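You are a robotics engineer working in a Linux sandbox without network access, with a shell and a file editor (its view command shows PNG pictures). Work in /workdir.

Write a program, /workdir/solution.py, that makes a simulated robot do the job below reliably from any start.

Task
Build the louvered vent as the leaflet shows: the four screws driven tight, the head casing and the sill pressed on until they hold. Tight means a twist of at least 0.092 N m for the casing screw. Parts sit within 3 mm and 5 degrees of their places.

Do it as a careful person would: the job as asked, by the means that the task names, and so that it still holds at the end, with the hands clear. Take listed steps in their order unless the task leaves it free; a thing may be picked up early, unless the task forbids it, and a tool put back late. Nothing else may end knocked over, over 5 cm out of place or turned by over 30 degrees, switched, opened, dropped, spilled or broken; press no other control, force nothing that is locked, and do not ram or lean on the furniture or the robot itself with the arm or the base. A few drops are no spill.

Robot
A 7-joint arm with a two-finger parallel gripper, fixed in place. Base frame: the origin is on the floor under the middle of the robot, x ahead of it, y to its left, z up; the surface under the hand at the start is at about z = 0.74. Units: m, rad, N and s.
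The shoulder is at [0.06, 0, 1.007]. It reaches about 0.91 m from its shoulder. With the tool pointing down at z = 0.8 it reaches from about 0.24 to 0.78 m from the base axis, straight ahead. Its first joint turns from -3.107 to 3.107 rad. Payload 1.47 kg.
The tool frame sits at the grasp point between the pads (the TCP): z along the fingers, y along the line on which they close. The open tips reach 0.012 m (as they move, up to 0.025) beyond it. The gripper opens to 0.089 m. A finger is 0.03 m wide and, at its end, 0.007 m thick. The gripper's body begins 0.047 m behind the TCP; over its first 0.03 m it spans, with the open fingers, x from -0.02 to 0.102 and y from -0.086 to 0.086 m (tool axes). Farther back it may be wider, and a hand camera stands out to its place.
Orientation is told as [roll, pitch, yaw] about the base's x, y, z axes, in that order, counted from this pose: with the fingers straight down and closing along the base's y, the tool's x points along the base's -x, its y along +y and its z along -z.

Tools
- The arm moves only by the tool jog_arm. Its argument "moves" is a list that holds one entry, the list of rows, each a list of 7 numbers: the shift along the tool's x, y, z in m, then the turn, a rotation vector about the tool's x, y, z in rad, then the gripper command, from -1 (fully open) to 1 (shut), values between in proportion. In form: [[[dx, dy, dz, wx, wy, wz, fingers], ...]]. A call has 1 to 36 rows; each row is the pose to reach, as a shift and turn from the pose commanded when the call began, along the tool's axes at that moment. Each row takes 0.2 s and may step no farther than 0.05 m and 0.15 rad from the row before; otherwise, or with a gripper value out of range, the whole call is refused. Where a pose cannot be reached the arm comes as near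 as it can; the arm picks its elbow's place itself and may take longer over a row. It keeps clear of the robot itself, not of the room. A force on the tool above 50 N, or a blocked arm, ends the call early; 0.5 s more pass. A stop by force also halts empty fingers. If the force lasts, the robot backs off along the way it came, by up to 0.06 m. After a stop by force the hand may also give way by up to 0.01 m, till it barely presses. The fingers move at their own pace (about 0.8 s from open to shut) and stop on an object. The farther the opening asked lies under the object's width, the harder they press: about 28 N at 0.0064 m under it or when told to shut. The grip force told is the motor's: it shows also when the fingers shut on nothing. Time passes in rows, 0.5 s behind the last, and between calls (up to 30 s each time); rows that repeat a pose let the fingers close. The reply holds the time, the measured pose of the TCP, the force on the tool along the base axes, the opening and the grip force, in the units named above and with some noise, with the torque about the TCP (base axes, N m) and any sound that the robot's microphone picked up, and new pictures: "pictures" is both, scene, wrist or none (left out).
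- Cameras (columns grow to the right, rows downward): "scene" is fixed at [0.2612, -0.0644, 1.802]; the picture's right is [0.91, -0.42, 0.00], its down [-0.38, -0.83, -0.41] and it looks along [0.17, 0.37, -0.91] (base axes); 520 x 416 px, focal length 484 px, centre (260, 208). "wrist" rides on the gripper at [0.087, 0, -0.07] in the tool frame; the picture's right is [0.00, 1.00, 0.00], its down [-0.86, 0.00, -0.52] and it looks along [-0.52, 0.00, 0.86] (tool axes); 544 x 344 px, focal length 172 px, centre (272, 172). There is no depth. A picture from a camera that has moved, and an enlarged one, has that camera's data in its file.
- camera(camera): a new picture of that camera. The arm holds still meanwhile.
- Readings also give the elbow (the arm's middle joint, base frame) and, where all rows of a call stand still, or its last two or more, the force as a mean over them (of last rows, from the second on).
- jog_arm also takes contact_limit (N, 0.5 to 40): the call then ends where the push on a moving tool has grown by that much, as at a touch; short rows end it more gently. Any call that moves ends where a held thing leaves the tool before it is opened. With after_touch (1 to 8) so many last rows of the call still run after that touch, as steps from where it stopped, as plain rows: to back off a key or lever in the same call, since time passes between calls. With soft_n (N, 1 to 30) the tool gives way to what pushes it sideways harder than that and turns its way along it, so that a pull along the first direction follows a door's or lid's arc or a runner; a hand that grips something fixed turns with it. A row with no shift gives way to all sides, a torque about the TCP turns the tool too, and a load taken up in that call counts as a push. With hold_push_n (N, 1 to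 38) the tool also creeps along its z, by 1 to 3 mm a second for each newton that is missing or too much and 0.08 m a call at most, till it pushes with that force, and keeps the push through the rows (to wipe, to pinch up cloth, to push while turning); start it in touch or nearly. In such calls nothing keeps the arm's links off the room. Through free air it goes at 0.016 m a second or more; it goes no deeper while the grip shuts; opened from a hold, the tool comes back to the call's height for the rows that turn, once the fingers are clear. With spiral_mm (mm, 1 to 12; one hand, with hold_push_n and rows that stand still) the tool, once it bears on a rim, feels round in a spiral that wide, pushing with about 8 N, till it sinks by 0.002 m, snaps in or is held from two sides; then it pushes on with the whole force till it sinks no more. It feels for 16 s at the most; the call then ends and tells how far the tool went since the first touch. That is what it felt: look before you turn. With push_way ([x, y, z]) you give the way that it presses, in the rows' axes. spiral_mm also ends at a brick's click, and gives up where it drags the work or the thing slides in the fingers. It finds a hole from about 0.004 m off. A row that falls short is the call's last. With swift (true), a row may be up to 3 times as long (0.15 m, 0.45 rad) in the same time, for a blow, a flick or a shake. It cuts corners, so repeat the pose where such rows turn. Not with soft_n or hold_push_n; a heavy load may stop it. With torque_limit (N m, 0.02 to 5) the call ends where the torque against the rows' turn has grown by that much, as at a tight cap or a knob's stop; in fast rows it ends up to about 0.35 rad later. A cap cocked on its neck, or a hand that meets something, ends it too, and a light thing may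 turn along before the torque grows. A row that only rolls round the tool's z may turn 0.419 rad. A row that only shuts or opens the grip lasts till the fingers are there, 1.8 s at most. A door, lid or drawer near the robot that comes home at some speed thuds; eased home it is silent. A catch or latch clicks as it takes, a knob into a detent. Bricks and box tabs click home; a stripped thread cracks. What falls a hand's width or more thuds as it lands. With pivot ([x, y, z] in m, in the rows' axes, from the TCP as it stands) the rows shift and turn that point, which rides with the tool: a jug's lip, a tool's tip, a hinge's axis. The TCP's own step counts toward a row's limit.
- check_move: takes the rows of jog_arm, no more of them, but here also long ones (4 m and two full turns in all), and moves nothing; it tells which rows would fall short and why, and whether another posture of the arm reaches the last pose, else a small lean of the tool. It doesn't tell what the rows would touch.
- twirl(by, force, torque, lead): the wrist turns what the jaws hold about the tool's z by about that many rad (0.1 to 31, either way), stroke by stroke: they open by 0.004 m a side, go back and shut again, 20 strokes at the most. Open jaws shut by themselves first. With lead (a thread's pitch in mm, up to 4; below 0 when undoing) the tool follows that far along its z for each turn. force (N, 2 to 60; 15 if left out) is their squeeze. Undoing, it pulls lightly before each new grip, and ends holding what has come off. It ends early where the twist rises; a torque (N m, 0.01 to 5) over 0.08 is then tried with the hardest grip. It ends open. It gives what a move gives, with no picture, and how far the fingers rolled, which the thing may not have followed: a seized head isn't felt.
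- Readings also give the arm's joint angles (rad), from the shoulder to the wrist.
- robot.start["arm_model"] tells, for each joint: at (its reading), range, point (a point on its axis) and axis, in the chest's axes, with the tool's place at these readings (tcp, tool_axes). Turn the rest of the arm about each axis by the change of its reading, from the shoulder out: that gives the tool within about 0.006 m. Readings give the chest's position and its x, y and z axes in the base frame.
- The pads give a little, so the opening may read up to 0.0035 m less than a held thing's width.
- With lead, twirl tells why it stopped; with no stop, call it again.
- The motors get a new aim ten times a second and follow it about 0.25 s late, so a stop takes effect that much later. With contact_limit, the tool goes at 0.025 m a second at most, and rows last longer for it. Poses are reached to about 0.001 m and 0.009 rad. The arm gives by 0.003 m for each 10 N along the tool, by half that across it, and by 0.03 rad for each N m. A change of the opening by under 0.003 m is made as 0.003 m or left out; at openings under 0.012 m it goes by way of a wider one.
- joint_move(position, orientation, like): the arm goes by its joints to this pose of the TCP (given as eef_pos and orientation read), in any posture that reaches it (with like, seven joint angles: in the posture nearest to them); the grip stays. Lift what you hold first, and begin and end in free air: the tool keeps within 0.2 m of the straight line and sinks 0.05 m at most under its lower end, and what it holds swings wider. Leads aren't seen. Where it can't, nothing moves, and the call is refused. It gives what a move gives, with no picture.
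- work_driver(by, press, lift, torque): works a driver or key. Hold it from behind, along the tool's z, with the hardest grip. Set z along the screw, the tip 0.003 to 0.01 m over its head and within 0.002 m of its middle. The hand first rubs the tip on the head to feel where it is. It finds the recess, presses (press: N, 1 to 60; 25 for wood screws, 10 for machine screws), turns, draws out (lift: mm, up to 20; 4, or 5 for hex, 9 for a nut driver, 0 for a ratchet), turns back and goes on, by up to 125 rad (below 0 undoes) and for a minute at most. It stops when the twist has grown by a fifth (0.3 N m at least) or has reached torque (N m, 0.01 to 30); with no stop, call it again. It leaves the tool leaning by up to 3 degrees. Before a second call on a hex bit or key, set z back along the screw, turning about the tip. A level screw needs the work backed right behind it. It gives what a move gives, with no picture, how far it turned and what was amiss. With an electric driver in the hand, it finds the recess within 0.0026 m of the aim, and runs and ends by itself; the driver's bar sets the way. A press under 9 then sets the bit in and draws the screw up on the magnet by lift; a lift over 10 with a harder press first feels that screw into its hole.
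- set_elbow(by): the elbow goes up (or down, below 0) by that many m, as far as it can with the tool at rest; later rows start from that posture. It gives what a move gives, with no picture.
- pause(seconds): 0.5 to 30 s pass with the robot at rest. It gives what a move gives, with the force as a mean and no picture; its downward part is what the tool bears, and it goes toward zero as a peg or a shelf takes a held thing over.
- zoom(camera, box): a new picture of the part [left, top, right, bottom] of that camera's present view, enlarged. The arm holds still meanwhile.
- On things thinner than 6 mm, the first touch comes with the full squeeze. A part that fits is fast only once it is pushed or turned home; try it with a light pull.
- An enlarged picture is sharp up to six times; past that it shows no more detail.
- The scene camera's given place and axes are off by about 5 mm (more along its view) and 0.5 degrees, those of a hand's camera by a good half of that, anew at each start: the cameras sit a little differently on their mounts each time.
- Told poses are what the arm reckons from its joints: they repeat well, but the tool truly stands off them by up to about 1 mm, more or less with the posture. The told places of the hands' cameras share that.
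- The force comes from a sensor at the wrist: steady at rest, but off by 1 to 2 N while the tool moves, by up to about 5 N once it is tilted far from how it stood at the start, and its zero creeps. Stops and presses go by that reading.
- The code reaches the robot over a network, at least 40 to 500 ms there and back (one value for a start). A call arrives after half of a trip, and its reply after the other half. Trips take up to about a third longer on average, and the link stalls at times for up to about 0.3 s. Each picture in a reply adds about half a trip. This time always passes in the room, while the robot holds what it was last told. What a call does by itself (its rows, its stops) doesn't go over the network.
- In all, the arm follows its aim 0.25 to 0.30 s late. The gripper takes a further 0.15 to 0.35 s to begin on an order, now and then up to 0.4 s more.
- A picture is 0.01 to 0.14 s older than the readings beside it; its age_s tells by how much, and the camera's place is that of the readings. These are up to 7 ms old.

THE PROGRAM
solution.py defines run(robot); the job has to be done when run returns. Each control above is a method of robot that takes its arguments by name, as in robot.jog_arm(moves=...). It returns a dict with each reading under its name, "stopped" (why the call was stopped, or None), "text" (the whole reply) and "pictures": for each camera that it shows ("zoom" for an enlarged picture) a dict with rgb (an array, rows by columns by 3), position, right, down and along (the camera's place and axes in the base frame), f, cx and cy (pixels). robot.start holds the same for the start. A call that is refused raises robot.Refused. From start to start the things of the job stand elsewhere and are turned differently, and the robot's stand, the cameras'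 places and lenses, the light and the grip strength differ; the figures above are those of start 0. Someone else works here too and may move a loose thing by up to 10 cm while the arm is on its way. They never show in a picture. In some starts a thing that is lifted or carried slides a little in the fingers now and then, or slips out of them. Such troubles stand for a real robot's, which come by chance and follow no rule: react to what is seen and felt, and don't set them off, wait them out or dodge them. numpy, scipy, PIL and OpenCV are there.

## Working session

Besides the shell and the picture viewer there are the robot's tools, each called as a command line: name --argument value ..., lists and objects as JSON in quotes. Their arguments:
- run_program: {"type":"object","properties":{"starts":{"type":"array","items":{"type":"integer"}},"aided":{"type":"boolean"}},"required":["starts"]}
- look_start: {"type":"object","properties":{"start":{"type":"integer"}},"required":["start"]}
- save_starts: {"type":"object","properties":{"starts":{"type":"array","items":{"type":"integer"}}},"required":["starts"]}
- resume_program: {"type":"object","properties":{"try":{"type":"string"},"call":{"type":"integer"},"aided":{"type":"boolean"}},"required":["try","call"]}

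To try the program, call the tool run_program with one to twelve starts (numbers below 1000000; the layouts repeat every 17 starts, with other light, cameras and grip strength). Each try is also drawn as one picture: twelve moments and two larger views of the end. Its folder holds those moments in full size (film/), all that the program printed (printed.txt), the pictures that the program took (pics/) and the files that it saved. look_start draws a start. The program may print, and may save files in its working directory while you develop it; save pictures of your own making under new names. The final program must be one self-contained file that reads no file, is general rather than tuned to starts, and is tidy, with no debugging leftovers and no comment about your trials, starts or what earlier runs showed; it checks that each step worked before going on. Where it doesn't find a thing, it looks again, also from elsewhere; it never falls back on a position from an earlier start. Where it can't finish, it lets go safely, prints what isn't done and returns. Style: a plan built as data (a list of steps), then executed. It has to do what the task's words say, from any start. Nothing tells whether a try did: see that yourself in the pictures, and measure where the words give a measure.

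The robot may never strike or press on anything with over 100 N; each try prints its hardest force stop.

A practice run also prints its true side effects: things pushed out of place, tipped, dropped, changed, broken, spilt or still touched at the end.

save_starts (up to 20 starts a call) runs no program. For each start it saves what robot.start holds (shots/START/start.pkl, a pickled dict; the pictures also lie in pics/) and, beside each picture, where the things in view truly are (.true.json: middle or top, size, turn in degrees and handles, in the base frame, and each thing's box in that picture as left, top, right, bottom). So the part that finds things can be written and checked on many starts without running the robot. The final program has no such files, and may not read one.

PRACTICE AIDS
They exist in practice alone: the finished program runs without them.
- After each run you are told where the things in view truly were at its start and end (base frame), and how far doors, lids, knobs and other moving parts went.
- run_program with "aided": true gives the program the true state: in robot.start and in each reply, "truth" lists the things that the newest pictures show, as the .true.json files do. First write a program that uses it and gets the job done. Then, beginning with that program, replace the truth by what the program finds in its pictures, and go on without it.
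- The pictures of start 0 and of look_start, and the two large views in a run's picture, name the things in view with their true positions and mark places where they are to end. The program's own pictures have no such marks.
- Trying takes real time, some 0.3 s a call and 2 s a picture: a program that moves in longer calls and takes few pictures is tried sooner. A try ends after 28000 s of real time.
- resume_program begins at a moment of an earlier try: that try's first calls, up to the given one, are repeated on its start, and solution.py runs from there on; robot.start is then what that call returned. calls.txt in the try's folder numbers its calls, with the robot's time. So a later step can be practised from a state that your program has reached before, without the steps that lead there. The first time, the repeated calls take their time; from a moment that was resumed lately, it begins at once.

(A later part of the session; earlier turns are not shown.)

```bash
cd /workdir/dev; cat p5_job.py
```

```text
# ---------------------------------------------------------------- the job

# Where to look for loose parts, in the frame's axes; the nearest to a part's usual side comes first.
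STATIONS = np.array([(0, -190, 0), (300, -150, 0), (380, 30, 0), (-330, -100, 0)]) * MM
# For each loose part: the search's step and least score, and the picture's half width.
SEARCH = {CASING: (3 * MM, 0.35, 0.27), SILL: (3 * MM, 0.35, 0.22), HEAD: (3 * MM, 0.35, 0.22),
          SCREW: (MM, 0.24, 0.125)}
DOWN_GROOVE = unit((-1, 0, -1))
SCREW_LEAN = 55 * DEG
CORNER = 13 * MM


class Job(Worker):
    def __init__(self, robot):
        super().__init__(robot)
        self.tries = 0
        self.frame = self.rack = self.driver = None
        self.sightings = []
        self.leads = {part: [] for part in SEARCH}
        self.holes, self.heads = {}, {}

    # ---- getting to know the place

    def find_frame(self):
        scene = camera_of(self.arm.robot.start["pictures"]["scene"])
        model = self.arm.model
        yaw = model.outward(scene.p + scene.z * (TABLE - scene.p[2]) / scene.z[2])
        yaw += (0, 0.35, -0.35, 0.8, -0.8)[self.tries % 5]
        spot = self.on_table(model.shoulder) + 0.48 * heading(yaw)
        self.look_down(spot, 0.455, yaw, 8 * DEG)
        score, frame = self.eye.whole().search(FRAME.faces, spot, 0.5, 4 * MM)[0]
        if score < 0.3:
            raise Trouble("the frame is not in view")
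        if frame.y @ (frame.p - model.shoulder) < 0:
            frame = frame @ Pose(R=turn(Z * np.pi))
        self.frame, self.sightings = frame, []
        self.look_down(frame @ (FRAME_HEIGHT * Z), 0.38)
        if self.sight_holes(14 * MM) < 3:
            raise Trouble("what looked like the frame has no screw holes")
        self.settle_frame()

    def sight_holes(self, reach):
        """Note where the frame's screw holes show from here. Tells how many did."""
        count = len(self.sightings)
        for hole in SCREW_HOLES - HOLE_SHADE * Z:
            view = self.eye.look(self.frame @ hole)
            pixel = view.hole(self.frame @ hole, 4.2 * MM, reach) if view.shows(self.frame @ hole) else None
            if pixel is not None:
                self.sightings.append((view, hole, pixel))
        return len(self.sightings) - count

    def settle_frame(self):
        self.frame, miss = self.eye.calibrate(self.sightings, self.frame)
        self.table = self.frame.p[2]
        self.room.put("table", self.frame, (-2000, 2000, -2000, 2000, -500, 0))
        self.room.put("frame", self.frame, *FRAME_BOXES)
        self.room.put("leaflet", self.frame @ Pose((0, 98 * MM, 0), turn(-26.8 * DEG * X)), (-400, 190, 0, 60, 0, 300))
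        self.room.put("leaflet's foot", self.frame, (-400, 190, 98, 500, 0, 10))
        return miss

    def find_driver(self):
        """Find the electric driver by the cross on its top, and the stand by the hand driver beside it."""
        spots = [self.frame @ (u * MM, v * MM, 0) for u, v in ((280, 100), (300, -50), (430, 100), (150, 150))]
        for spot in ([self.on_table(self.driver.p)] if self.driver else []) + spots:
            for _ in range(2):
                self.look_down(spot + 0.227 * Z, 0.26, slant=20 * DEG)
                view = self.eye.look(spot + 0.227 * Z, 0.14)
                score, pose = view.search(DRIVER.faces, spot, 0.14, MM)[0]
                if score < 0.2:
                    break
                pose, share = self.eye.look((pose + DRIVER_FOOT * Z) @ DRIVER.corners).fit(
                    DRIVER, pose + DRIVER_FOOT * Z, (5 * MM, 5 * MM, MM, 0.02, 0.02, 0.2), 4 * MM)
                if share > 0.6:
                    self.driver = pose
                    return self.place_stand(view)
                spot = self.on_table(pose.p)
        raise Trouble("the electric driver was not found")

    def place_stand(self, view):
        foot = self.on_table(self.driver.p)
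        score, other = view.search(HAND_DRIVER_FACES, foot, 0.1, MM)[0]
        beside = other.p - foot
        if score > 0.3 and 0.06 < np.linalg.norm(beside) < 0.11:
            stand = Pose(foot, axes_from(Z, beside))
            self.room.put("stand", stand, (-55, 139, -35, 35, 0, 70))
            self.room.put("hand driver", other, (-18, 18, -18, 18, 0, 198))
        else:
            self.room.put("stand", Pose(foot, self.frame.R), (-55, 139, -90, 90, 0, 70))
            self.room.put("hand driver", Pose(foot, self.frame.R), (45, 100, -70, 70, 0, 198))
        self.room.put("driver", self.driver, (-22, 22, -22, 22, 60, 221))
        self.room.drop("unseen")

    def calibrate(self):
        """Learn how the camera truly sits from the frame's screw holes, seen from several sides."""
        middle = self.frame @ (FRAME_HEIGHT * Z)
        yaw = self.arm.model.outward(middle)
        for swing, slant, distance in ((80, -10, 0.27), (40, 25, 0.3), (0, 0, 0.22), (-40, 25, 0.3), (-80, -10, 0.27)):
            self.look_down(middle, distance, yaw + swing * DEG, slant * DEG)
            self.sight_holes(10 * MM)
            miss = self.settle_frame()
        if len(self.sightings) < 12 or miss > 0.5 * MM:
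            raise Trouble("the frame's holes could not be measured")

    def relocate_frame(self):
        """Measure the frame anew: it has some play in its fence."""
        self.sightings = []
        self.look_down(self.frame @ (FRAME_HEIGHT * Z), 0.24 + 0.04 * self.tries)
        if self.sight_holes(5 * MM) < 3:
            raise Trouble("the frame's holes are not in view")
        frame, miss = self.eye.locate(self.sightings, self.frame)
        note('   LOCATE',self.frame.local(frame.p)*1000,(frame.yaw-self.frame.yaw)/DEG,miss*1000)
        if miss > MM:
            raise Trouble("the frame's holes could not be measured")
        self.frame = frame

    def find_rack(self):
        for station in np.roll(STATIONS, 1 - self.tries, 0)[:2]:
            spot = self.frame @ station
            self.look_down(spot, 0.42)
            score, pose = self.eye.look(spot, 0.26).search(RACK.faces, spot, 0.2, 3 * MM)[0]
            if score < 0.25:
                continue
            self.look_down(pose.p + 0.06 * Z, 0.3)
            view = self.eye.look(pose @ RACK.corners, 0.03)
            pose = view.search(RACK.faces, pose.p, 0.16, 2 * MM)[0][1]
            pose, share = view.fit(RACK, pose, FLAT, 6 * MM)
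            if share > 0.3:
                self.rack = pose
                self.room.put("rack", pose, (-80, 80, -135, 135, 0, 64))
                return
        raise Trouble("the rack of slats was not found")

    # ---- loose parts

    def sight(self, part, spot, count):
        """Likely poses of a part on the free table round a spot, from where the camera is."""
        step, least, span = SEARCH[part]
        found = self.eye.look(spot, span).search(part.faces, spot, span, step, count, max(part.width, 0.03))
        return [pose for score, pose in found if score > least and self.room.clearance(pose.p + 3 * MM * Z, skip=["table"]) > 0]

    def spots_for(self, part):
        """Places where a part was seen: earlier, and then in a survey of the table."""
        leads = self.leads[part]
        while leads:
            yield leads.pop(0)
        for station in STATIONS if part is CASING else np.roll(STATIONS, -1, 0):
            spot = self.frame @ station
            self.look_down(spot, 0.45)
            tiles = [(u, v, 0) for u in (-0.11, 0.11) for v in (-0.06, 0.1)] if part is SCREW else [(0, 0, 0)]
            for tile in tiles:
                for pose in self.sight(part, spot + self.frame.R @ tile, 4 if part is SCREW else 2):
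                    if all(np.linalg.norm(pose.p - lead) > 0.02 for lead in leads):
                        leads.append(pose.p)
            while leads:
                yield leads.pop(0)

    def find(self, part):
        """The pose of a loose part, and what lies round it."""
        for spot in self.spots_for(part):
            self.look_down(spot, 0.33)
            for pose in sorted(self.sight(part, spot, 3), key=lambda pose: np.linalg.norm(pose.p - spot) > 0.03):
                view = self.eye.look(pose @ part.corners, 0.01 + part.length / 40)
                pose, share = max((view.fit(part, way, FLAT, 4 * MM + part.length / 40) for way in (pose, pose @ part.end_for_end)),
                                  key=lambda fit: fit[1])
                if share > 0.55:
                    return pose, Ground(self.eye.look(pose.p, Ground.SPAN), pose.p, part, pose)
        raise Trouble(f"no {part.name} was found")

    def approach(self, part, pose, grip, gap):
        """Hover over a grip and look once more. Gives the part's pose and the grip as they are now."""
        self.leads[part].insert(0, self.on_table(pose.p))
        self.arm.set_gap(gap)
        self.travel(grip + 0.045 * Z)
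        now, share = self.eye.look(pose @ part.corners).fit(part, pose, FLAT, 3 * MM)
        if share < 0.4:
            raise Trouble(f"the {part.name} is no longer where it was")
        return now, now @ pose.inv() @ grip

    def take_bar(self, part, depth, offsets):
        """Take a casing or the sill across its width, the fingertips a depth above its foot."""
        pose, ground = self.find(part)
        gaps = ((0, part.width + 0.016), (0.15, part.width + 0.008))
        options = [(cost + rank * 0.1 + abs(lean), (grasp(pose @ (side * offset * MM, 0, depth + abs(lean) * CORNER), pose.yaw + (side < 0) * np.pi, lean, part.width), gap))
                   for side in (1, -1) for rank, offset in enumerate(offsets) for cost, gap in gaps for lean in (0, 0.3)]
        grip, gap = self.choose(options, f"take the {part.name}", lambda option: self.merit(*option, ["table"], ground))
        pose, grip = self.approach(part, pose, grip, gap)
        self.glide(grip + 0.035 * Z)
        if self.feel(grip) > 3 * MM or not self.shut_on(part, self.arm.tool.inv() @ pose, part.width - 4 * MM, part.width + 3 * MM):
            self.rise(0.05)
            raise Trouble(f"the fingers missed the {part.name}")
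        self.hold.p[1] = 0
        self.leads[part].pop(0)
        self.rise(0.06)

    def seat(self, places):
        """Lower the held part onto its pegs, in one of the poses that are right for it, and let go."""
        part = self.part
        options = [(abs(roll) * 4, place @ Pose(R=turn(X * roll)))
                   for place in places for roll in np.array([0, 3, -3, 5, -5, 8, -8]) * DEG]
        place = self.choose(options, f"set down the {part.name}",
                            lambda pose: self.merit(pose @ self.hold.inv(), part.width + 0.012, ["frame"]))
        self.travel(place @ self.hold.inv() + 0.035 * Z)
        self.refit()
        self.arm.sounds.clear()
        for du, dv in ((0, 0), (1.5, 0), (-1.5, 0), (0, 1.5), (0, -1.5), (3, 0), (-3, 0)):
            goal = place @ self.hold.inv() + self.frame.R @ (du * MM, dv * MM, 0)
            self.glide(goal + 11 * MM * Z)
            unloaded = self.arm.force[2]
            short = self.feel(goal - 2 * MM * Z, step=2 * MM) - 2 * MM
            while short > 2.5 * MM and self.arm.force[2] < unloaded + 7:
                self.arm.move(self.arm.aim - 1.5 * MM * Z)
                short = self.arm.tool.p[2] - goal.p[2]
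            if short <= 2.5 * MM:
                self.let_go(part.width + 0.012)
                return self.rise(0.045)
            self.rise(6 * MM)
        self.rise(0.03)
        raise Trouble(f"the {part.name} does not go onto its pegs")

    # ---- slats

    def slat_pose(self, groove, depth):
        """The pose of a slat whose lower edge is a depth into a groove."""
        mouth = Pose((GROOVE_MOUTHS[groove], 0, FRAME_HEIGHT), axes_from(-DOWN_GROOVE, Y))
        return self.frame @ (mouth + depth * DOWN_GROOVE)

    def take_slat(self, slot, groove):
        def merit(option):
            pose, grip = option
            hold = grip.inv() @ pose
            return min(self.merit(grip, 0.018, ["rack"]),
                       *(self.merit(self.slat_pose(groove, depth) @ hold.inv(), 0.014, ["frame"]) for depth in (-0.025, 0.028)))

        poses = [self.rack @ Pose.flat(0, RACK_SLOTS[slot], SLAT_FOOT, yaw) for yaw in (0, np.pi)]
        options = [(0.1 * rank + 10 * offset, (pose, grasp(pose @ (-offset, 0, 45 * MM), pose.yaw + (lean < 0) * np.pi, lean * DEG, SLAT.width)))
                   for pose in poses for rank, lean in enumerate((-30, -20, 20, 40, 50)) for offset in (0, 0.025)]
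        pose, grip = self.choose(options, "take a slat", merit)
        self.arm.set_gap(0.018)
        self.travel(grip + 0.04 * Z)
        self.glide(grip + 0.022 * Z)
        if self.feel(grip) > 4 * MM or not self.shut_on(SLAT, self.arm.tool.inv() @ pose, 4.5 * MM, 9 * MM):
            self.rise(0.04)
            raise Trouble("the fingers missed the slat")
        self.hold.p[1] = 0
        self.rise(0.075)

    def fit_slat(self, groove):
        if self.part is not SLAT:
            self.take_slat(groove, groove)
        depth = 0.028 if groove < 8 else 0.022
        self.travel(self.slat_pose(groove, -0.025) @ self.hold.inv())
        self.refit()
        for along, across in ((0, 0), (1.5, 0), (-1.5, 0), (0, 1.2), (0, -1.2), (3, 0), (-3, 0)):
            shifted = Pose((along * MM, across * MM, 0)) @ self.hold.inv()
            self.glide(self.slat_pose(groove, -8 * MM) @ shifted)
            if self.feel(self.slat_pose(groove, depth) @ shifted) < depth - 15 * MM:
                break
        else:
            self.glide(self.slat_pose(groove, -0.025) @ shifted)
            raise Trouble("the slat does not go into its grooves")
        self.let_go(13.5 * MM)
        self.glide(self.slat_pose(groove, depth - 0.03) @ shifted)

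    def push_slat(self, groove):
        """Push a slat down its grooves with shut fingers, and feel that it is home."""
        home = self.slat_pose(groove, GROOVE_LENGTH)
        top = ((0, 0.03, -0.03)[self.tries % 3], 0, SLAT.height)
        options = [(0.05 * rank + cost, home @ grasp(top, (lean < 0) * np.pi, lean * DEG, 0, -CORNER * np.sign(lean), -roll * np.sign(lean) * DEG))
                   for rank, lean in enumerate((20, -20, 30, -30, 40, -40)) for cost, roll in ((0, 23), (0.3, 35))]
        goal = self.choose(options, "push the slat",
                           lambda pose: min(self.merit(pose + out * home.z, MM, ["frame"]) for out in (0, 0.05)))
        self.arm.set_gap(0)
        self.travel(goal + 0.05 * home.z)
        short = self.feel(goal - 5 * MM * home.z, 6) - 5 * MM
        self.glide(goal + 0.04 * home.z)
        if abs(short) > 3 * MM:
            raise Trouble("the slat is not home in its grooves")

    # ---- casings

    def fit_casing(self, v):
        if self.part is not CASING:
            self.take_bar(CASING, MM, (15, 25, 5, 40))
        self.seat([self.frame @ Pose.flat(0, v * MM, FRAME_HEIGHT, yaw) for yaw in (0, np.pi)])
        self.room.put(f"frame's casing {v}", self.frame, (-144, 144, v - 16, v + 16, 50, 63))

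    def check_casing(self, v):
        """Measure a casing's two screw holes, which have to lie over the frame's."""
        for screw in np.flatnonzero(SCREW_HOLES[:, 1] * v > 0):
            place = self.frame @ (SCREW_HOLES[screw] + CASING.height * Z)
            self.look_down(place, 0.2, slant=0.2 * self.tries)
            view = self.eye.look(place)
            pixel = view.hole(place, 5.4 * MM, 3 * MM)
            if pixel is None or np.linalg.norm(view.at_height(pixel, place[2]) - place) > 2 * MM:
                raise Trouble("the casing's hole is not over the frame's")
            self.holes[screw] = view.at_height(pixel, place[2])

    # ---- screws

    @staticmethod
    def screw_grip(pose):
        """The grip on a screw's head that leaves its shank free."""
        return grasp(pose.p, pose.yaw, SCREW_LEAN, SCREW.width, -CORNER)

    def pinch_screw(self, pose, grip, gap, least):
        pose, grip = self.approach(SCREW, pose, grip, gap)
        self.glide(grip + 8 * MM * Z)
        short = self.feel(grip - 3 * MM * Z, 2, 2 * MM) - 3 * MM
        touch = self.arm.tool
        self.arm.move(self.arm.aim + MM * Z)
        hold = self.arm.tool.inv() @ (pose + (touch.p[2] - grip.p[2]) * Z)
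        if short > 3.5 * MM or not self.shut_on(SCREW, hold, least, 11 * MM):
            self.rise(0.04)
            raise Trouble("the fingers missed the screw")
        self.hold.p[1] = 0
        self.leads[SCREW].pop(0)
        self.rise(0.05)

    def take_screw(self):
        """Take a screw by its head; one that lies awkwardly is first laid down where there is room."""
        for _ in range(3):
            pose, ground = self.find(SCREW)
            merit = lambda option: self.merit(*option, ["table"], ground)
            direct = best_of([(0, (self.screw_grip(pose), 0.02)), (0.2, (self.screw_grip(pose), 0.015))], merit)
            if direct and merit(direct) > 0.3:
                return self.pinch_screw(pose, *direct, 6.5 * MM)
            options = []
            for skew in np.array([0, 20, -20, 40, -40]) * DEG:
                for yaw in (pose.yaw + skew, pose.yaw + skew + np.pi):
                    for lean in np.array([0, 20, -20, 40, 55]) * DEG:
                        for edge in [-CORNER * np.sign(lean)] if lean else [0, -0.01, 0.01]:
                            for gap in (0.02, 0.014):
                                grip = grasp(pose.p, yaw, lean, SCREW.width, edge)
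                                cost = 0.6 * abs(skew) + 0.2 * abs(lean) + 5 * abs(edge) + 20 * (0.02 - gap)
                                options.append((cost, (grip, gap + 0.04 * abs(np.sin(skew)) * np.cos(lean) ** 2)))
            self.pinch_screw(pose, *self.choose(options, "take the screw", merit), 3 * MM)
            self.lay_down()
        raise Trouble("the screw does not come to lie where it can be taken")

    def lay_down(self):
        """Lay the held part on a free stretch of the table in front of the frame."""
        part, middle = self.part, self.frame @ STATIONS[0]
        self.look_down(middle, 0.36)
        ground = Ground(self.eye.look(middle, Ground.SPAN), middle)
        gap = self.grip_gap + 0.01

        def merit(pose):
            room = ground.clearance(pose @ part.bulk, 0) / (0.04 if part is SCREW else 0.01)
            if room < 0.3 or not ground.bears(pose @ (part.bulk * (1.5 if part is SCREW else 1))):
                return -1.0
            later = self.merit(self.screw_grip(pose), 0.02, ["table"], ground) if part is SCREW else 1.0
            return min(room, later, self.merit(pose @ self.hold.inv(), gap, ["table"], ground))

        options = [(np.hypot(u, v), self.frame @ Pose.flat(*(STATIONS[0] + (u, v, 0)), yaw))
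                   for u in (0, 0.05, -0.05, 0.1, -0.1) for v in (0.01, -0.02, 0.04) for yaw in np.arange(8) * np.pi / 4]
        pose = self.choose(options, f"lay down the {part.name}", merit)
        goal = pose @ self.hold.inv()
        self.travel(goal + 0.045 * Z)
        self.glide(goal + 0.012 * Z)
        self.feel(goal - 2 * MM * Z, 2.5, 2 * MM)
        self.let_go(gap)
        self.rise(0.045)
        if part in self.leads:
            self.leads[part].insert(0, pose.p)

    def stand_screw(self, screw):
        if self.part is not SCREW:
            self.take_screw()
        hole = self.holes[screw]

        def tool_for(upright):
            return upright @ (self.hold @ SCREW_TIP).inv()

        options = [(abs(swing) / 10, Pose(hole, axes_from(heading(self.arm.model.outward(hole) + swing), -Z)))
                   for swing in np.arange(-6, 6) * np.pi / 6]
        upright = self.choose(options, "stand the screw", lambda pose: self.merit(tool_for(pose), 0.02, ["frame"]))
        self.travel(tool_for(upright) + 0.025 * Z)
        self.refit(3 * MM)
        grid = sorted(((a, b) for a in range(-3, 4) for b in range(-1, 2)), key=lambda ab: np.hypot(ab[0], 1.7 * ab[1]))
        for along, across in grid:
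            goal = tool_for(upright) + 1.2 * MM * (along * upright.z + across * upright.y)
            self.glide(goal + 4 * MM * Z)
            if self.feel(goal - 7 * MM * Z, 2.5, MM) < 3 * MM:
                break
            self.glide(self.arm.aim + (goal.p[2] + 4 * MM - self.arm.aim.p[2]) * Z)
        else:
            self.rise(0.03)
            self.lay_down()
            raise Trouble("the screw does not go into its hole")
        self.let_go(0.02)
        self.glide(self.arm.aim - 0.04 * self.arm.aim.z)
        self.room.put(f"screw {screw}", Pose(hole), (-5, 5, -5, 5, 0, 16))
        self.look_down(hole + SCREW_STANDS * Z, 0.2)
        head, share = self.eye.look(hole + SCREW_STANDS * Z).fit(STANDING_HEAD, Pose(hole), (2 * MM, 2 * MM, 0, 0, 0, 0), 2 * MM)
        if share < 0.6:
            self.room.drop(f"screw {screw}")
            raise Trouble("the screw does not stand in its hole")
        self.heads[screw] = head.p

    def take_driver(self):
        self.find_driver()
        options = [(abs(skew) * 2 + abs(lean + 40) / 60, grasp(self.driver @ (0.195 * Z), self.driver.yaw + side * np.pi / 2 + skew, lean * DEG, DRIVER.width, 0))
                   for side in range(4) for skew in np.array([0, 5, -5, 10, -10]) * DEG for lean in (-40, -50, -30)]
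        options = [(cost, Pose(self.driver @ (0.195 * Z), grip.R)) for cost, grip in options]
        grip = self.choose(options, "take the driver", lambda grip: min(self.merit(grip + rise * Z, 0.07, ["driver"]) for rise in (0, 0.09)))
        self.arm.set_gap(0.07)
        self.travel(grip - 0.08 * grip.z)
        pose, share = self.eye.look(self.driver @ DRIVER.corners).fit(DRIVER, self.driver, (3 * MM, 3 * MM, MM, 0.02, 0.02, 0.1), 4 * MM)
        if share < 0.5:
            raise Trouble("the driver is no longer where it was")
        grip, self.driver = grip + (pose.p - self.driver.p) * (1, 1, 0), pose
        hold = grip.inv() @ Pose(pose.p, axes_from(Z, grip.x))
        if self.feel(grip) > 4 * MM or not self.shut_on(DRIVER, hold, 38 * MM, 46 * MM):
            self.glide(grip - 0.08 * grip.z)
            raise Trouble("the fingers missed the driver")
        self.room.drop("driver")
        self.glide(self.arm.aim + 0.09 * Z, step=0.01)

    def hover_driver(self, point, skip):
        """Bring the held driver upright over a point. Gives the driver's pose with its tip at the point."""
        yaw = (self.arm.aim @ self.hold).yaw
        options = [(abs(swing) / 10, Pose.flat(*point, yaw + swing)) for swing in np.arange(-12, 12) * np.pi / 12]
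        pose = self.choose(options, "bring the driver there", lambda pose: self.merit(pose @ self.hold.inv(), skip=skip))
        self.travel(pose @ self.hold.inv() + 0.035 * Z)
        self.refit()
        return pose

    def drive_screw(self, screw):
        if self.part is not DRIVER:
            self.take_driver()
        pose = self.hover_driver(self.heads[screw], ["frame", f"screw {screw}"])
        goal = pose @ self.hold.inv()
        self.glide(goal + 0.024 * Z, step=0.01)
        self.eye.look(pose.p + 0.015 * Z)
        height = self.feel(goal + 8 * MM * Z, 3, 2 * MM) + 8 * MM
        twist = self.arm.moment[2]
        self.arm.sounds.clear()
        for push in (8, 10, 10, 10, 10, 12, 12):
            self.arm.bear_down(push, 9)
            clicked = self.arm.heard("click")
            if clicked:
                break
        depth = self.arm.tool.p[2] - goal.p[2]
        tip = self.arm.aim @ self.hold.p
        self.arm.move(self.arm.aim + 3 * MM * Z)
        for _ in range(10):
            if abs(self.arm.moment[2] - twist) < 0.06:
                break
            self.arm.move(Pose(tip) @ Pose(R=turn(Z * 0.015)) @ Pose(-tip) @ self.arm.aim)
        self.arm.ease_off(0.03, step=0.005)
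        note("drive", height, depth, clicked)
        if not clicked or depth > 3 * MM:
            raise Trouble("the screw is not tight")
        self.room.drop(f"screw {screw}")

    def return_driver(self):
        mouth = self.on_table(self.driver.p) + STAND_HEIGHT * Z
        pose = self.hover_driver(mouth, ["stand"])
        goal = pose @ self.hold.inv()
        self.eye.look(mouth, 0.02)
        for offset in [np.zeros(3)] + [4 * MM * heading(turn * np.pi / 3) for turn in range(6)]:
            self.glide(goal + offset + 8 * MM * Z)
            short = self.feel(goal + offset - (STAND_HEIGHT - DRIVER_FOOT + 3 * MM) * Z, 3)
            note("return", short)
            if short < 8 * MM:
                break
            self.glide(goal + offset + 8 * MM * Z)
        else:
            raise Trouble("the driver does not go into its stand")
        self.let_go(0.07)
        self.glide(self.arm.aim - 0.08 * self.arm.aim.z)
        self.room.put("driver", self.driver, (-22, 22, -22, 22, 60, 221))

    # ---- the sill and the head casing

    def fit_sill(self):
        if self.part is not SILL:
            self.take_bar(SILL, 10 * MM, (10, 20, 0, 35, -15, 50, -35, 65, -50, -65))
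        self.seat([self.frame @ Pose.flat(-0.156, 0, FRAME_HEIGHT, yaw) for yaw in (np.pi / 2, -np.pi / 2)])
        self.room.put("sill", self.frame, (-168, -144, -98, 98, 50, 78))

    def fit_head(self):
        if self.part is not HEAD:
            self.take_bar(HEAD, 3 * MM, (8, 0, 20, 35, -15, 50, -35))
        self.seat([self.frame @ Pose.flat(0.1644, 0, FRAME_HEIGHT, -np.pi / 2)])
        self.room.put("head casing", self.frame, (144, 185, -98, 98, 50, 81))

    def press(self, part, u):
        """Press a part that sits on its pegs till it snaps home."""
        top = self.frame @ (u * MM, 0, FRAME_HEIGHT + part.height)
        options = [(abs(swing) / 10, grasp(top, self.frame.yaw + np.pi / 2 + swing, 0, 0)) for swing in np.arange(-3, 4) * np.pi / 6]
        goal = self.choose(options, f"press the {part.name}", lambda pose: self.merit(pose, MM, ["frame", part.name]))
        self.travel(goal + 0.025 * Z)
        self.arm.set_gap(0)
        self.glide(goal + 0.01 * Z)
        high = self.feel(goal - 4 * MM * Z, step=2 * MM) - 4 * MM
        for push in (24, 28, 32, 36):
            self.arm.bear_down(push, 4)
            if self.arm.heard("snap"):
                break
        note("press", high, push)
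        self.arm.ease_off(0.04)
        if not self.arm.heard("snap"):
            raise Trouble(f"the {part.name} did not snap home")

    def stand_clear(self):
        self.look_down(self.frame.p, 0.42)
        self.eye.look(self.frame @ FRAME.corners, 0.03)

    def recover(self):
        self.arm.move(self.arm.aim + 0.02 * Z, contact_limit=10)


def slat_steps(*grooves):
    return [step for groove in grooves for step in ((f"slat {groove + 1}", Job.fit_slat, groove),
                                                    (f"push slat {groove + 1} home", Job.push_slat, groove))]


TRIES = 4
PLAN = [
    ("find the frame", Job.find_frame),
    ("find the drivers", Job.find_driver),
    ("measure the frame", Job.calibrate),
    ("find the slats", Job.find_rack),
    *slat_steps(0, 1),
    ("measure the frame again", Job.relocate_frame),
    *slat_steps(2, 3, 4, 5, 6, 7, 8),
    ("measure the frame once more", Job.relocate_frame),
    ("far side casing", Job.fit_casing, 74),
    ("check the far side casing", Job.check_casing, 74),
    ("near side casing", Job.fit_casing, -74),
    ("check the near side casing", Job.check_casing, -74),
    *[(f"stand screw {screw + 1}", Job.stand_screw, screw) for screw in range(4)],
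    *[(f"drive screw {screw + 1}", Job.drive_screw, screw) for screw in range(4)],
    ("put the driver back", Job.return_driver),
    ("set the sill on", Job.fit_sill),
    ("press the sill", Job.press, SILL, -156),
    ("set the head casing on", Job.fit_head),
    ("press the head casing", Job.press, HEAD, 156),
    ("stand clear", Job.stand_clear),
]


def carry_out(job, step):
    """Do one step of the plan, trying again where it fails. Tells whether it was done."""
    what, action, *arguments = step
    for job.tries in range(TRIES):
        try:
            action(job, *arguments)
            return True
        except (Trouble, job.arm.robot.Refused) as trouble:
            print(f"{what}: {trouble}")
            job.recover()
    return False


def run(robot):
    job = Job(robot)
    for index, step in enumerate(PLAN):
        if not carry_out(job, step):
            print("Not done:", PLAN[index][0], "and the steps after it")
            return
    print("The vent is built.")
```

```bash
cd /workdir/dev; cat wrap.py; echo ------; cat mk.py; echo -----; cat lg.py; echo -----; cat off.py; echo ----; cat ed.py; echo ----; cat x_d.py; cat v.sh; ls; nproc; free -g
```

```text
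# ======== debug wrapper (not part of the final program)
import pickle, time, copyreg, os
np.set_printoptions(precision=1, suppress=True, linewidth=200)
LOG=[]; TXT=[]; STATE={}
def note(*a):
    TXT.append(f'[{Proxy.n}] '+' '.join(str(x) for x in a))
_print=print
def print(*a):
    note('PRINT',*a); _print(f'[{Proxy.n}]',*a)
class Proxy:
    n=0; last=None; truth=None
    def __init__(s,r): s._r=r; s.start=r.start; s.Refused=r.Refused
    def __getattr__(s,name):
        f=getattr(s._r,name)
        def call(**k):
            r=f(**k); Proxy.n+=1; Proxy.last=r
            if name in('zoom','camera'): Proxy.truth=r.get('truth')
            else:
                heard=[l for l in r['text'].split('\n') if l.startswith('heard')]
                if r.get('stopped') or heard or 'hold_push_n' in k: note('   ',name,{a:b for a,b in k.items() if a not in('moves','push_way')},'stop:',(r.get('stopped') or '').replace('the force on the tool changed by as much as was asked; the commanded pose now lies on the row\'s line, as far along as the tool got','touch'),heard,'F',r.get('force'),'M',r.get('moment'),'gap',r.get('finger_gap'),'z',r['eef_pos'][2])
            return r
        return call
def PP(p): return (p.p,p.R)
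def vinfo(v): return dict(n=v.n,cam=PP(v.camera),told=PP(v.told),table=v.table_,hand=v.hand_,truth=v.truth)
_vi=View.__init__
def vi(s,picture,correction,table,hand=()):
    _vi(s,picture,correction,table,hand); s.n=Proxy.n; s.table_=table; s.hand_=hand; s.truth=Proxy.truth
    LOG.append(dict(kind='view',step=STATE.get('what'),**vinfo(s)))
View.__init__=vi
def uv(p):
    j=STATE['job']; return ((j.frame.local(p) if j.frame else p)*1000)
_fit=View.fit
def fit(s,part,pose,play,reach):
    out,share=_fit(s,part,pose,play,reach); d=pose.inv()@out
    note('   fit',part.name,'share %.2f'%share,'at',uv(out.p),'d',d.p*1000,np.degrees(turn_of(d.R)))
    LOG.append(dict(kind='fit',step=STATE.get('what'),part=part.name,pose=PP(pose),out=PP(out),play=play,reach=reach,share=share,held=STATE['job'].part is part,**vinfo(s)))
    return out,share
View.fit=fit
_search=View.search
def search(s,faces,middle,span,step,count=1,spacing=0.03):
    r=_search(s,faces,middle,span,step,count,spacing)
    note('   search',faces[0][0],[('%.2f'%a,*np.round(uv(p.p)[:2]).astype(int).tolist()) for a,p in r])
    LOG.append(dict(kind='search',step=STATE.get('what'),faces=faces,middle=middle,span=span,stepsize=step,found=[(a,PP(p)) for a,p in r],**vinfo(s)))
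    return r
View.search=search
_hole=View.hole
def hole(s,place,diameter,reach):
    r=_hole(s,place,diameter,reach)
    note('   hole',None if r is None else uv(s.at_height(r,place[2])))
    LOG.append(dict(kind='hole',step=STATE.get('what'),place=place,diameter=diameter,reach=reach,pixel=r,**vinfo(s)))
    return r
View.hole=hole
_cal=Eye.calibrate
def cal(s,*a):
    r=_cal(s,*a); note('   cal',s.correction.p*1000,np.degrees(turn_of(s.correction.R))*10,'frame',r[0].p*1000,'%.2f'%np.degrees(r[0].yaw),'miss %.2f'%(r[1]*1000)); return r
Eye.calibrate=cal
_follow=Arm.follow
def follow(s,poses,*a,**k):
    r=_follow(s,poses,*a,**k)
    if r and 'contact_limit' not in k and 'hold_push_n' not in k:
        note('   FOLLOW',r,'q',np.round(s.q*100),'want',np.round(s.model.posture(poses[-1])*100) if s.model.posture(poses[-1]) is not None else None,'off',s.tool.gap_to(poses[-1]),s.reply['text'][:200].replace('\n',' | '))
    return r
Arm.follow=follow
_unwind=Arm.unwind
def unwind(s):
    q=s.q; t=s.reply.get('t'); _unwind(s); note('   UNWIND',q,s.q,'took',s.reply['t']-(t or 0))
Arm.unwind=unwind
_feel=Worker.feel
def feel(s,goal,*a,**k):
    r=_feel(s,goal,*a,**k); note('   feel short %.1f'%(r*1000),'tcp',uv(s.arm.tool.p),'q',s.arm.q); return r
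Worker.feel=feel
_shut=Worker.shut_on
def shut(s,part,*a):
    r=_shut(s,part,*a); note('   shut',part.name,r,'%.1f'%(s.arm.gap*1000),'tool z',np.round(s.frame.R.T@s.arm.tool.z*100)); return r
Worker.shut_on=shut
_refit=Worker.refit
def held_truth(s,tag):
    LOG.append(dict(kind='held',tag=tag,n=Proxy.n,part=s.part.name,tool=PP(s.arm.tool),hold=PP(s.hold),step=STATE.get('what'),gap=s.arm.gap))
    pose=s.arm.tool@s.hold; c=pose@((s.part.bulk.min(0)+s.part.bulk.max(0))/2)
    ts=[t for t in Proxy.truth or [] if s.part.name.split()[-1].replace('screw','casing screw') in t['name'] and 'centre' in t]
    if ts:
        t=min(ts,key=lambda t:np.linalg.norm(c-t['centre']))
        if np.linalg.norm(c-t['centre'])<0.06: note('   TRUTH',tag,s.part.name,'d(tool)',s.arm.tool.R.T@(t['centre']-c)*1000,'tilt',t.get('tilt'),'exp %.0f'%np.degrees(np.arccos(min(1,pose.z[2]))),'dyaw %.0f'%((t['yaw']-np.degrees(pose.yaw)+45)%90-45),'gap %.1f'%(s.arm.gap*1000))
def refit(s,*a):
    r=_refit(s,*a); held_truth(s,'refit'); return r
Worker.refit=refit
_shut2=Worker.shut_on
def shut2(s,part,*a):
    r=_shut2(s,part,*a)
    if r: s.eye.look(s.arm.tool@s.hold@part.corners,6*MM); held_truth(s,'shut')
    return r
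Worker.shut_on=shut2
PARTS={k:v for k,v in list(globals().items()) if isinstance(v,Part)}
class Pk(pickle.Pickler):
    def persistent_id(s,o):
        for k,v in PARTS.items():
            if o is v: return k
        if isinstance(o,Proxy): return 'robot'
        if isinstance(o,type) and o.__name__ in globals() and o.__module__==Pose.__module__: return o.__name__
        if isinstance(o,View): return 'none'
class Un(pickle.Unpickler):
    def persistent_load(s,k): return STATE['robot'] if k=='robot' else None if k=='none' else globals()[k]
def flat_state(o):
    if isinstance(o,Part): return ('#part',[k for k,v in PARTS.items() if v is o][0])
    if isinstance(o,Proxy): return ('#robot',)
    if isinstance(o,View): return None
    if type(o).__name__ in ('Pose','Arm','Eye','Room','Job','Kinematics'):
        return ('#obj',type(o).__name__,{k:flat_state(v) for k,v in o.__dict__.items() if not(type(o).__name__=='Eye' and k=='arm') and k!='reply'})
    if isinstance(o,dict): return ('#dict',[(flat_state(k),flat_state(v)) for k,v in o.items()])
    if isinstance(o,list): return [flat_state(v) for v in o]
    if isinstance(o,tuple): return ('#tuple',[flat_state(v) for v in o])
    return o
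def unflat(o):
    if isinstance(o,list): return [unflat(v) for v in o]
    if isinstance(o,tuple):
        if o[0]=='#part': return PARTS[o[1]]
        if o[0]=='#robot': return STATE['robot']
        if o[0]=='#dict': return {unflat(k):unflat(v) for k,v in o[1]}
        if o[0]=='#tuple': return tuple(unflat(v) for v in o[1])
        x=object.__new__(globals()[o[1]]); x.__dict__.update({k:unflat(v) for k,v in o[2].items()}); return x
    return o
SAVED={}
_carry=carry_out
def carry_out(job,step):
    STATE['job']=job; STATE['what']=step[0]
    SAVED[step[0]]=(Proxy.n,flat_state(job))
    note('==',step[0],'t',job.arm.reply.get('t'))
    if step[0]==STOP: return False
    return _carry(job,step)
_run=run
def run(robot):
    global PLAN,Job
    robot=STATE['robot']=Proxy(robot)
    if RESUME:
        what,n,state=pickle.loads(RESUME); Proxy.n=n
        job=unflat(state); job.eye.arm=job.arm; job.arm.reply={'text':''}; job.arm.__dict__.setdefault('sounds',[])
        PLAN=PLAN[[s[0] for s in PLAN].index(what):]
        cls=Job
        for k,v in EXTRA.items(): job.__dict__.setdefault(k,v)
        cls.__new__=lambda c,*a:job; cls.__init__=lambda s,*a:None
    try: _run(robot)
    finally:
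        open('log.txt','w').write('\n'.join(TXT)+'\n'); pickle.dump((LOG,SAVED),open('log.pkl','wb'))
EXTRA={}
------
"""mk.py [final] | [stop=STEP] [from=RUNDIR:STEP]"""
import sys,pickle,glob
src=''.join(open(f).read() for f in sorted(glob.glob('/workdir/dev/p[0-9]_*.py')))
a=dict((x.split('=',1)+[''])[:2] for x in sys.argv[1:])
if 'final' not in a:
    src+=open('/workdir/dev/wrap.py').read()
    res=None
    if 'from' in a:
        d,what=a['from'].split(':'); d=glob.glob(f'/workdir/runs/{d}*')[0]
        n,state=pickle.load(open(d+'/log.pkl','rb'))[1][what]; res=pickle.dumps((what,n,state)); print('resume',d,'call',n)
    src+=f'STOP={a.get("stop")!r}\nRESUME={res!r}\n'
    if 'extra' in a: src+=open(a['extra']).read()
open('/workdir/solution.py','w').write(src); compile(src,'s','exec')
-----
import sys,glob,json,pickle,time; sys.path.insert(0,'/workdir/dev')
from u import *
for f in sorted(glob.glob('/workdir/dev/p[0-9]_*.py')): exec(open(f).read())
np.set_printoptions(precision=1,suppress=True,linewidth=200)
PARTS={v.name:v for v in list(globals().values()) if isinstance(v,Part)}
class Run:
    def __init__(s,name):
        s.d=sorted(glob.glob(f'/workdir/runs/{name}*'),key=len)[0]; s.log,s.saved=pickle.load(open(s.d+'/log.pkl','rb'))
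        fs=sorted([f for f in glob.glob(s.d+'/pics/*.png') if not f.split('/')[-1].startswith('000')],key=lambda f:int(f.split('/')[-1].split('_')[0]))
        vs=[e for e in s.log if e['kind']=='view']; s.file=dict(zip([e['n'] for e in vs],fs[len(fs)-len(vs):])); s.views={e['n']:e for e in vs}
    def view(s,n):
        e=s.views[n]; f=s.file[n]; P=json.load(open(f[:-3]+'json')); P['rgb']=np.array(Image.open(f).convert('RGB'))
        return View(P,Pose(*e['told']).inv()@Pose(*e['cam']),e['table'],e['hand'])
    def of(s,kind,**k): return [e for e in s.log if e['kind']==kind and all(e.get(a)==b for a,b in k.items())]
    def truth(s,n,name): return [t for t in s.views[n]['truth'] or [] if name in t['name']]
    def pic(s,n):
        v=s.view(n); im=v.rgb.copy()
        for e in s.log:
            if e['n']!=n: continue
            if e['kind']=='fit':
                draw(v,PARTS[e['part']],Pose(*e['out']),im); cv2.putText(im,'%.2f'%e['share'],(4,34),0,0.5,(255,255,0),1)
            if e['kind']=='hole' and e['pixel'] is not None: cv2.drawMarker(im,tuple(np.int32(e['pixel']+0.5)),(255,0,255),0,7)
            if e['kind']=='search':
                for a,p in e['found']:
                    q=np.int32(v.project(Pose(*p)@(e['faces'][0][1]*MM*Z))); cv2.circle(im,tuple(q),9,(255,0,255),1); cv2.putText(im,'%.2f'%a,tuple(q+8),0,0.4,(255,255,0),1)
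        cv2.putText(im,f"{n} {s.views[n]['step']}",(4,16),0,0.5,(255,255,0),1)
        return im
def draw(v,part,pose,im=None,col=(255,0,255)):
    im=v.rgb.copy() if im is None else im
    for m,p,n in v._outline(part,pose):
        for q in v.project(pose@p): cv2.circle(im,(int(round(q[0])),int(round(q[1]))),0,col,-1)
    return im
if __name__=='__main__' and len(sys.argv)>2:
    import os
    ims=[]
    for a in sys.argv[2:]:
        if '_' in a: r=Run(a)
        elif '-' in a: lo,hi=map(int,a.split('-')); ims+=[r.pic(n) for n in r.views if lo<=n<=hi]
        else: ims.append(r.pic(int(a)))
    sheet(ims,'/workdir/pics/a.png',int(sys.argv[1]),float(os.environ.get('S',1)))
def unflat(o):
    if isinstance(o,list): return [unflat(v) for v in o]
    if isinstance(o,tuple):
        if o[0]=='#part': return globals()[o[1]]
        if o[0]=='#robot': return None
        if o[0]=='#dict': return {unflat(k):unflat(v) for k,v in o[1]}
        if o[0]=='#tuple': return tuple(unflat(v) for v in o[1])
        x=object.__new__(globals()[o[1]]); x.__dict__.update({k:unflat(v) for k,v in o[2].items()}); return x
    return o
def state(run,step):
    j=unflat(Run(run).saved[step][1]); j.eye.arm=j.arm; return j
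def why(j,pose,gap,skip=()):
    q=j.arm.model.posture(pose)
    if q is None: return 'unreachable'
    pts,rad=j._spheres(pose,q,gap); names=[n for n in j.room.things if not n.startswith(tuple(skip))]
    c={n:j.room.clearance(pts,rad,[m for m in j.room.things if not n.startswith(m)]) for n in names}
    n=min(c,key=c.get); return f'ease {j.arm.model.ease(q):.2f} {n} {c[n]*1000:.0f} q {q}'
-----
__name__='x'; exec(open('/workdir/dev/lg.py').read())
from data import load
import pickle
def offline(i):
    T,p,R,am=load(i,'T'); T=list(T.values())
    start=pickle.load(open(glob.glob(f'/workdir/shots/{i}/start.pkl')[0],'rb'))
    class Rb: pass
    rb=Rb(); rb.start=start
    j=Job(rb); j.frame=Pose(p,R); j.T=T
    j.eye.calibrate=lambda s,f:(f,0); j.settle_frame()
    j.rack=j.frame@Pose.flat(-0.3,-0.065,0,0); j.room.put("rack", j.rack, (-80, 80, -135, 135, 0, 64))
    D=[t for t in T if 'electric' in t['name']]
    j.D=D
    return j
if len(sys.argv)>1 and sys.argv[1]=='show':
    for i in range(17):
        j=offline(i); print(i,[(np.round(j.frame.local(t['centre'])*1000),round((t['yaw']-np.degrees(j.frame.yaw))%360)) for t in j.T if 'driver' in t['name']],j.frame.local(j.arm.model.shoulder)*1000)
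DRV={0:(262,97,21),3:(238,60,0),14:(260,42,0)}
def with_driver(i):
    j=offline(i)
    if j.D:
        t=j.D[0]; yaw=np.radians(t['yaw']); c=np.array(t['centre'])+0.003*heading(yaw)
    else:
        u,v,a=DRV[i]; c=j.frame@(u*MM,v*MM,0); yaw=j.frame.yaw+a*DEG
    j.driver=Pose.flat(c[0],c[1],j.table+DRIVER_FOOT,yaw); foot=j.on_table(c); stand=Pose.flat(*foot,yaw)
    j.room.put("stand", stand, (-55, 139, -35, 35, 0, 70)); j.room.put("hand driver", stand@Pose((0.081,0,0)), (-18, 18, -18, 18, 0, 198))
    j.room.put("driver", j.driver, (-22, 22, -22, 22, 60, 221)); j.room.drop("unseen")
    return j
----
def sub(f,a,b):
    f={'1':'p1_core.py','2':'p2_parts.py','3':'p3_vision.py','4':'p4_room.py','5':'p5_job.py'}.get(str(f),f); f='/workdir/dev/'+f
    s=open(f).read(); assert s.count(a)==1,(f,s.count(a),a); open(f,'w').write(s.replace(a,b))
def between(f,a,b,new):
    f={'1':'p1_core.py','2':'p2_parts.py','3':'p3_vision.py','4':'p4_room.py','5':'p5_job.py'}.get(str(f),f); f='/workdir/dev/'+f
    s=open(f).read(); assert s.count(a)==1,(f,s.count(a),a); i=s.index(a); k=s.index(b,i+1) if b else len(s); open(f,'w').write(s[:i]+new+s[k:])
----
DROPS={1:0.0,3:0.45,5:0.8}
def survey(self,spot,tag):
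    self.arm.set_gap(0.085); o=self.arm.model.outward(spot)
    for swing,slant in ((0,0),(0,30),(70,30),(-70,30)):
        self.look_down(spot,0.3,o+swing*DEG,slant*DEG); self.eye.look(spot,0.14)
        LOG.append(dict(kind='survey',n=Proxy.n,tag=tag,spot=spot))
_fs=Job.fit_slat
def fit_slat(self,groove):
    n=len(STATE.setdefault('dropped',[]))
    while groove+n in DROPS:
        f=DROPS[groove+n]; self.take_slat(groove+n,groove); STATE['dropped'].append(groove+n); n+=1
        way=self._way_to(self.slat_pose(groove,-0.025)@self.hold.inv())
        if f: self.glide(*way[:int(f*len(way))+1])
        spot=self.on_table(self.arm.aim@self.hold.p)+0.03*Z; self.let_go(0.012); self.rise(0.05)
        survey(self,spot,groove+n-1)
        if n==3:
            self.look_down(self.frame@(-0.14,0,0),0.45); self.eye.look(self.frame@(-0.14,0,0),0.25); raise SystemExit
    self.take_slat(groove+n,groove); _fs(self,groove)
PLAN=[(s[0],fit_slat,*s[2:]) if s[1] is _fs else s for s in PLAN if 'again' not in s[0]]
_run2=run
def run(robot):
    try: _run2(robot)
    except SystemExit: pass
#!/bin/bash
# v.sh RUN [from-pattern] [lines]: compact view of a run's log
f=$(ls -d /workdir/runs/$1* | awk '{print length, $0}' | sort -n | head -1 | cut -d' ' -f2)/log.txt
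sed -n "/${2:-==}/,\$p" $f | sed -E "s/ +/ /g; s/stopped in row [0-9]+: //; s/jog_arm //; s/'//g; s/\[ /[/g; s/ \]/]/g; s/\. / /g; s/\.\]/]/g; s/ q \[.*//" | grep -v "${X:-contact_limit}" | cut -c1-${W:-130} | head -${3:-60}
base0.py
cal0.npy
data.py
dbg.py
e1.py
e10.py
e11.py
e12.py
e13.py
e14.py
e15.py
e2.py
e3.py
e4.py
e5.py
e6.py
e7.py
e8.py
e9.py
ed.py
kin.py
lg.py
lib.py
mk.py
off.py
p1_core.py
p2_parts.py
p3_vision.py
p4_room.py
p5_job.py
sh.py
sl.py
t1.py
t10.py
t11.py
t12.py
t13.py
t14.py
t15.py
t16.py
t17.py
t18.py
t19.py
t2.py
t20.py
t21.py
t3.py
t4.py
t5.py
t6.py
t7.py
t8.py
t9.py
u.py
v.sh
wrap.py
x_a.py
x_d.py
x_j.py
x_room.py
2
               total        used        free      shared  buff/cache   available
Mem:               3           0           3           0           0           3
Swap:              0           0           0
```

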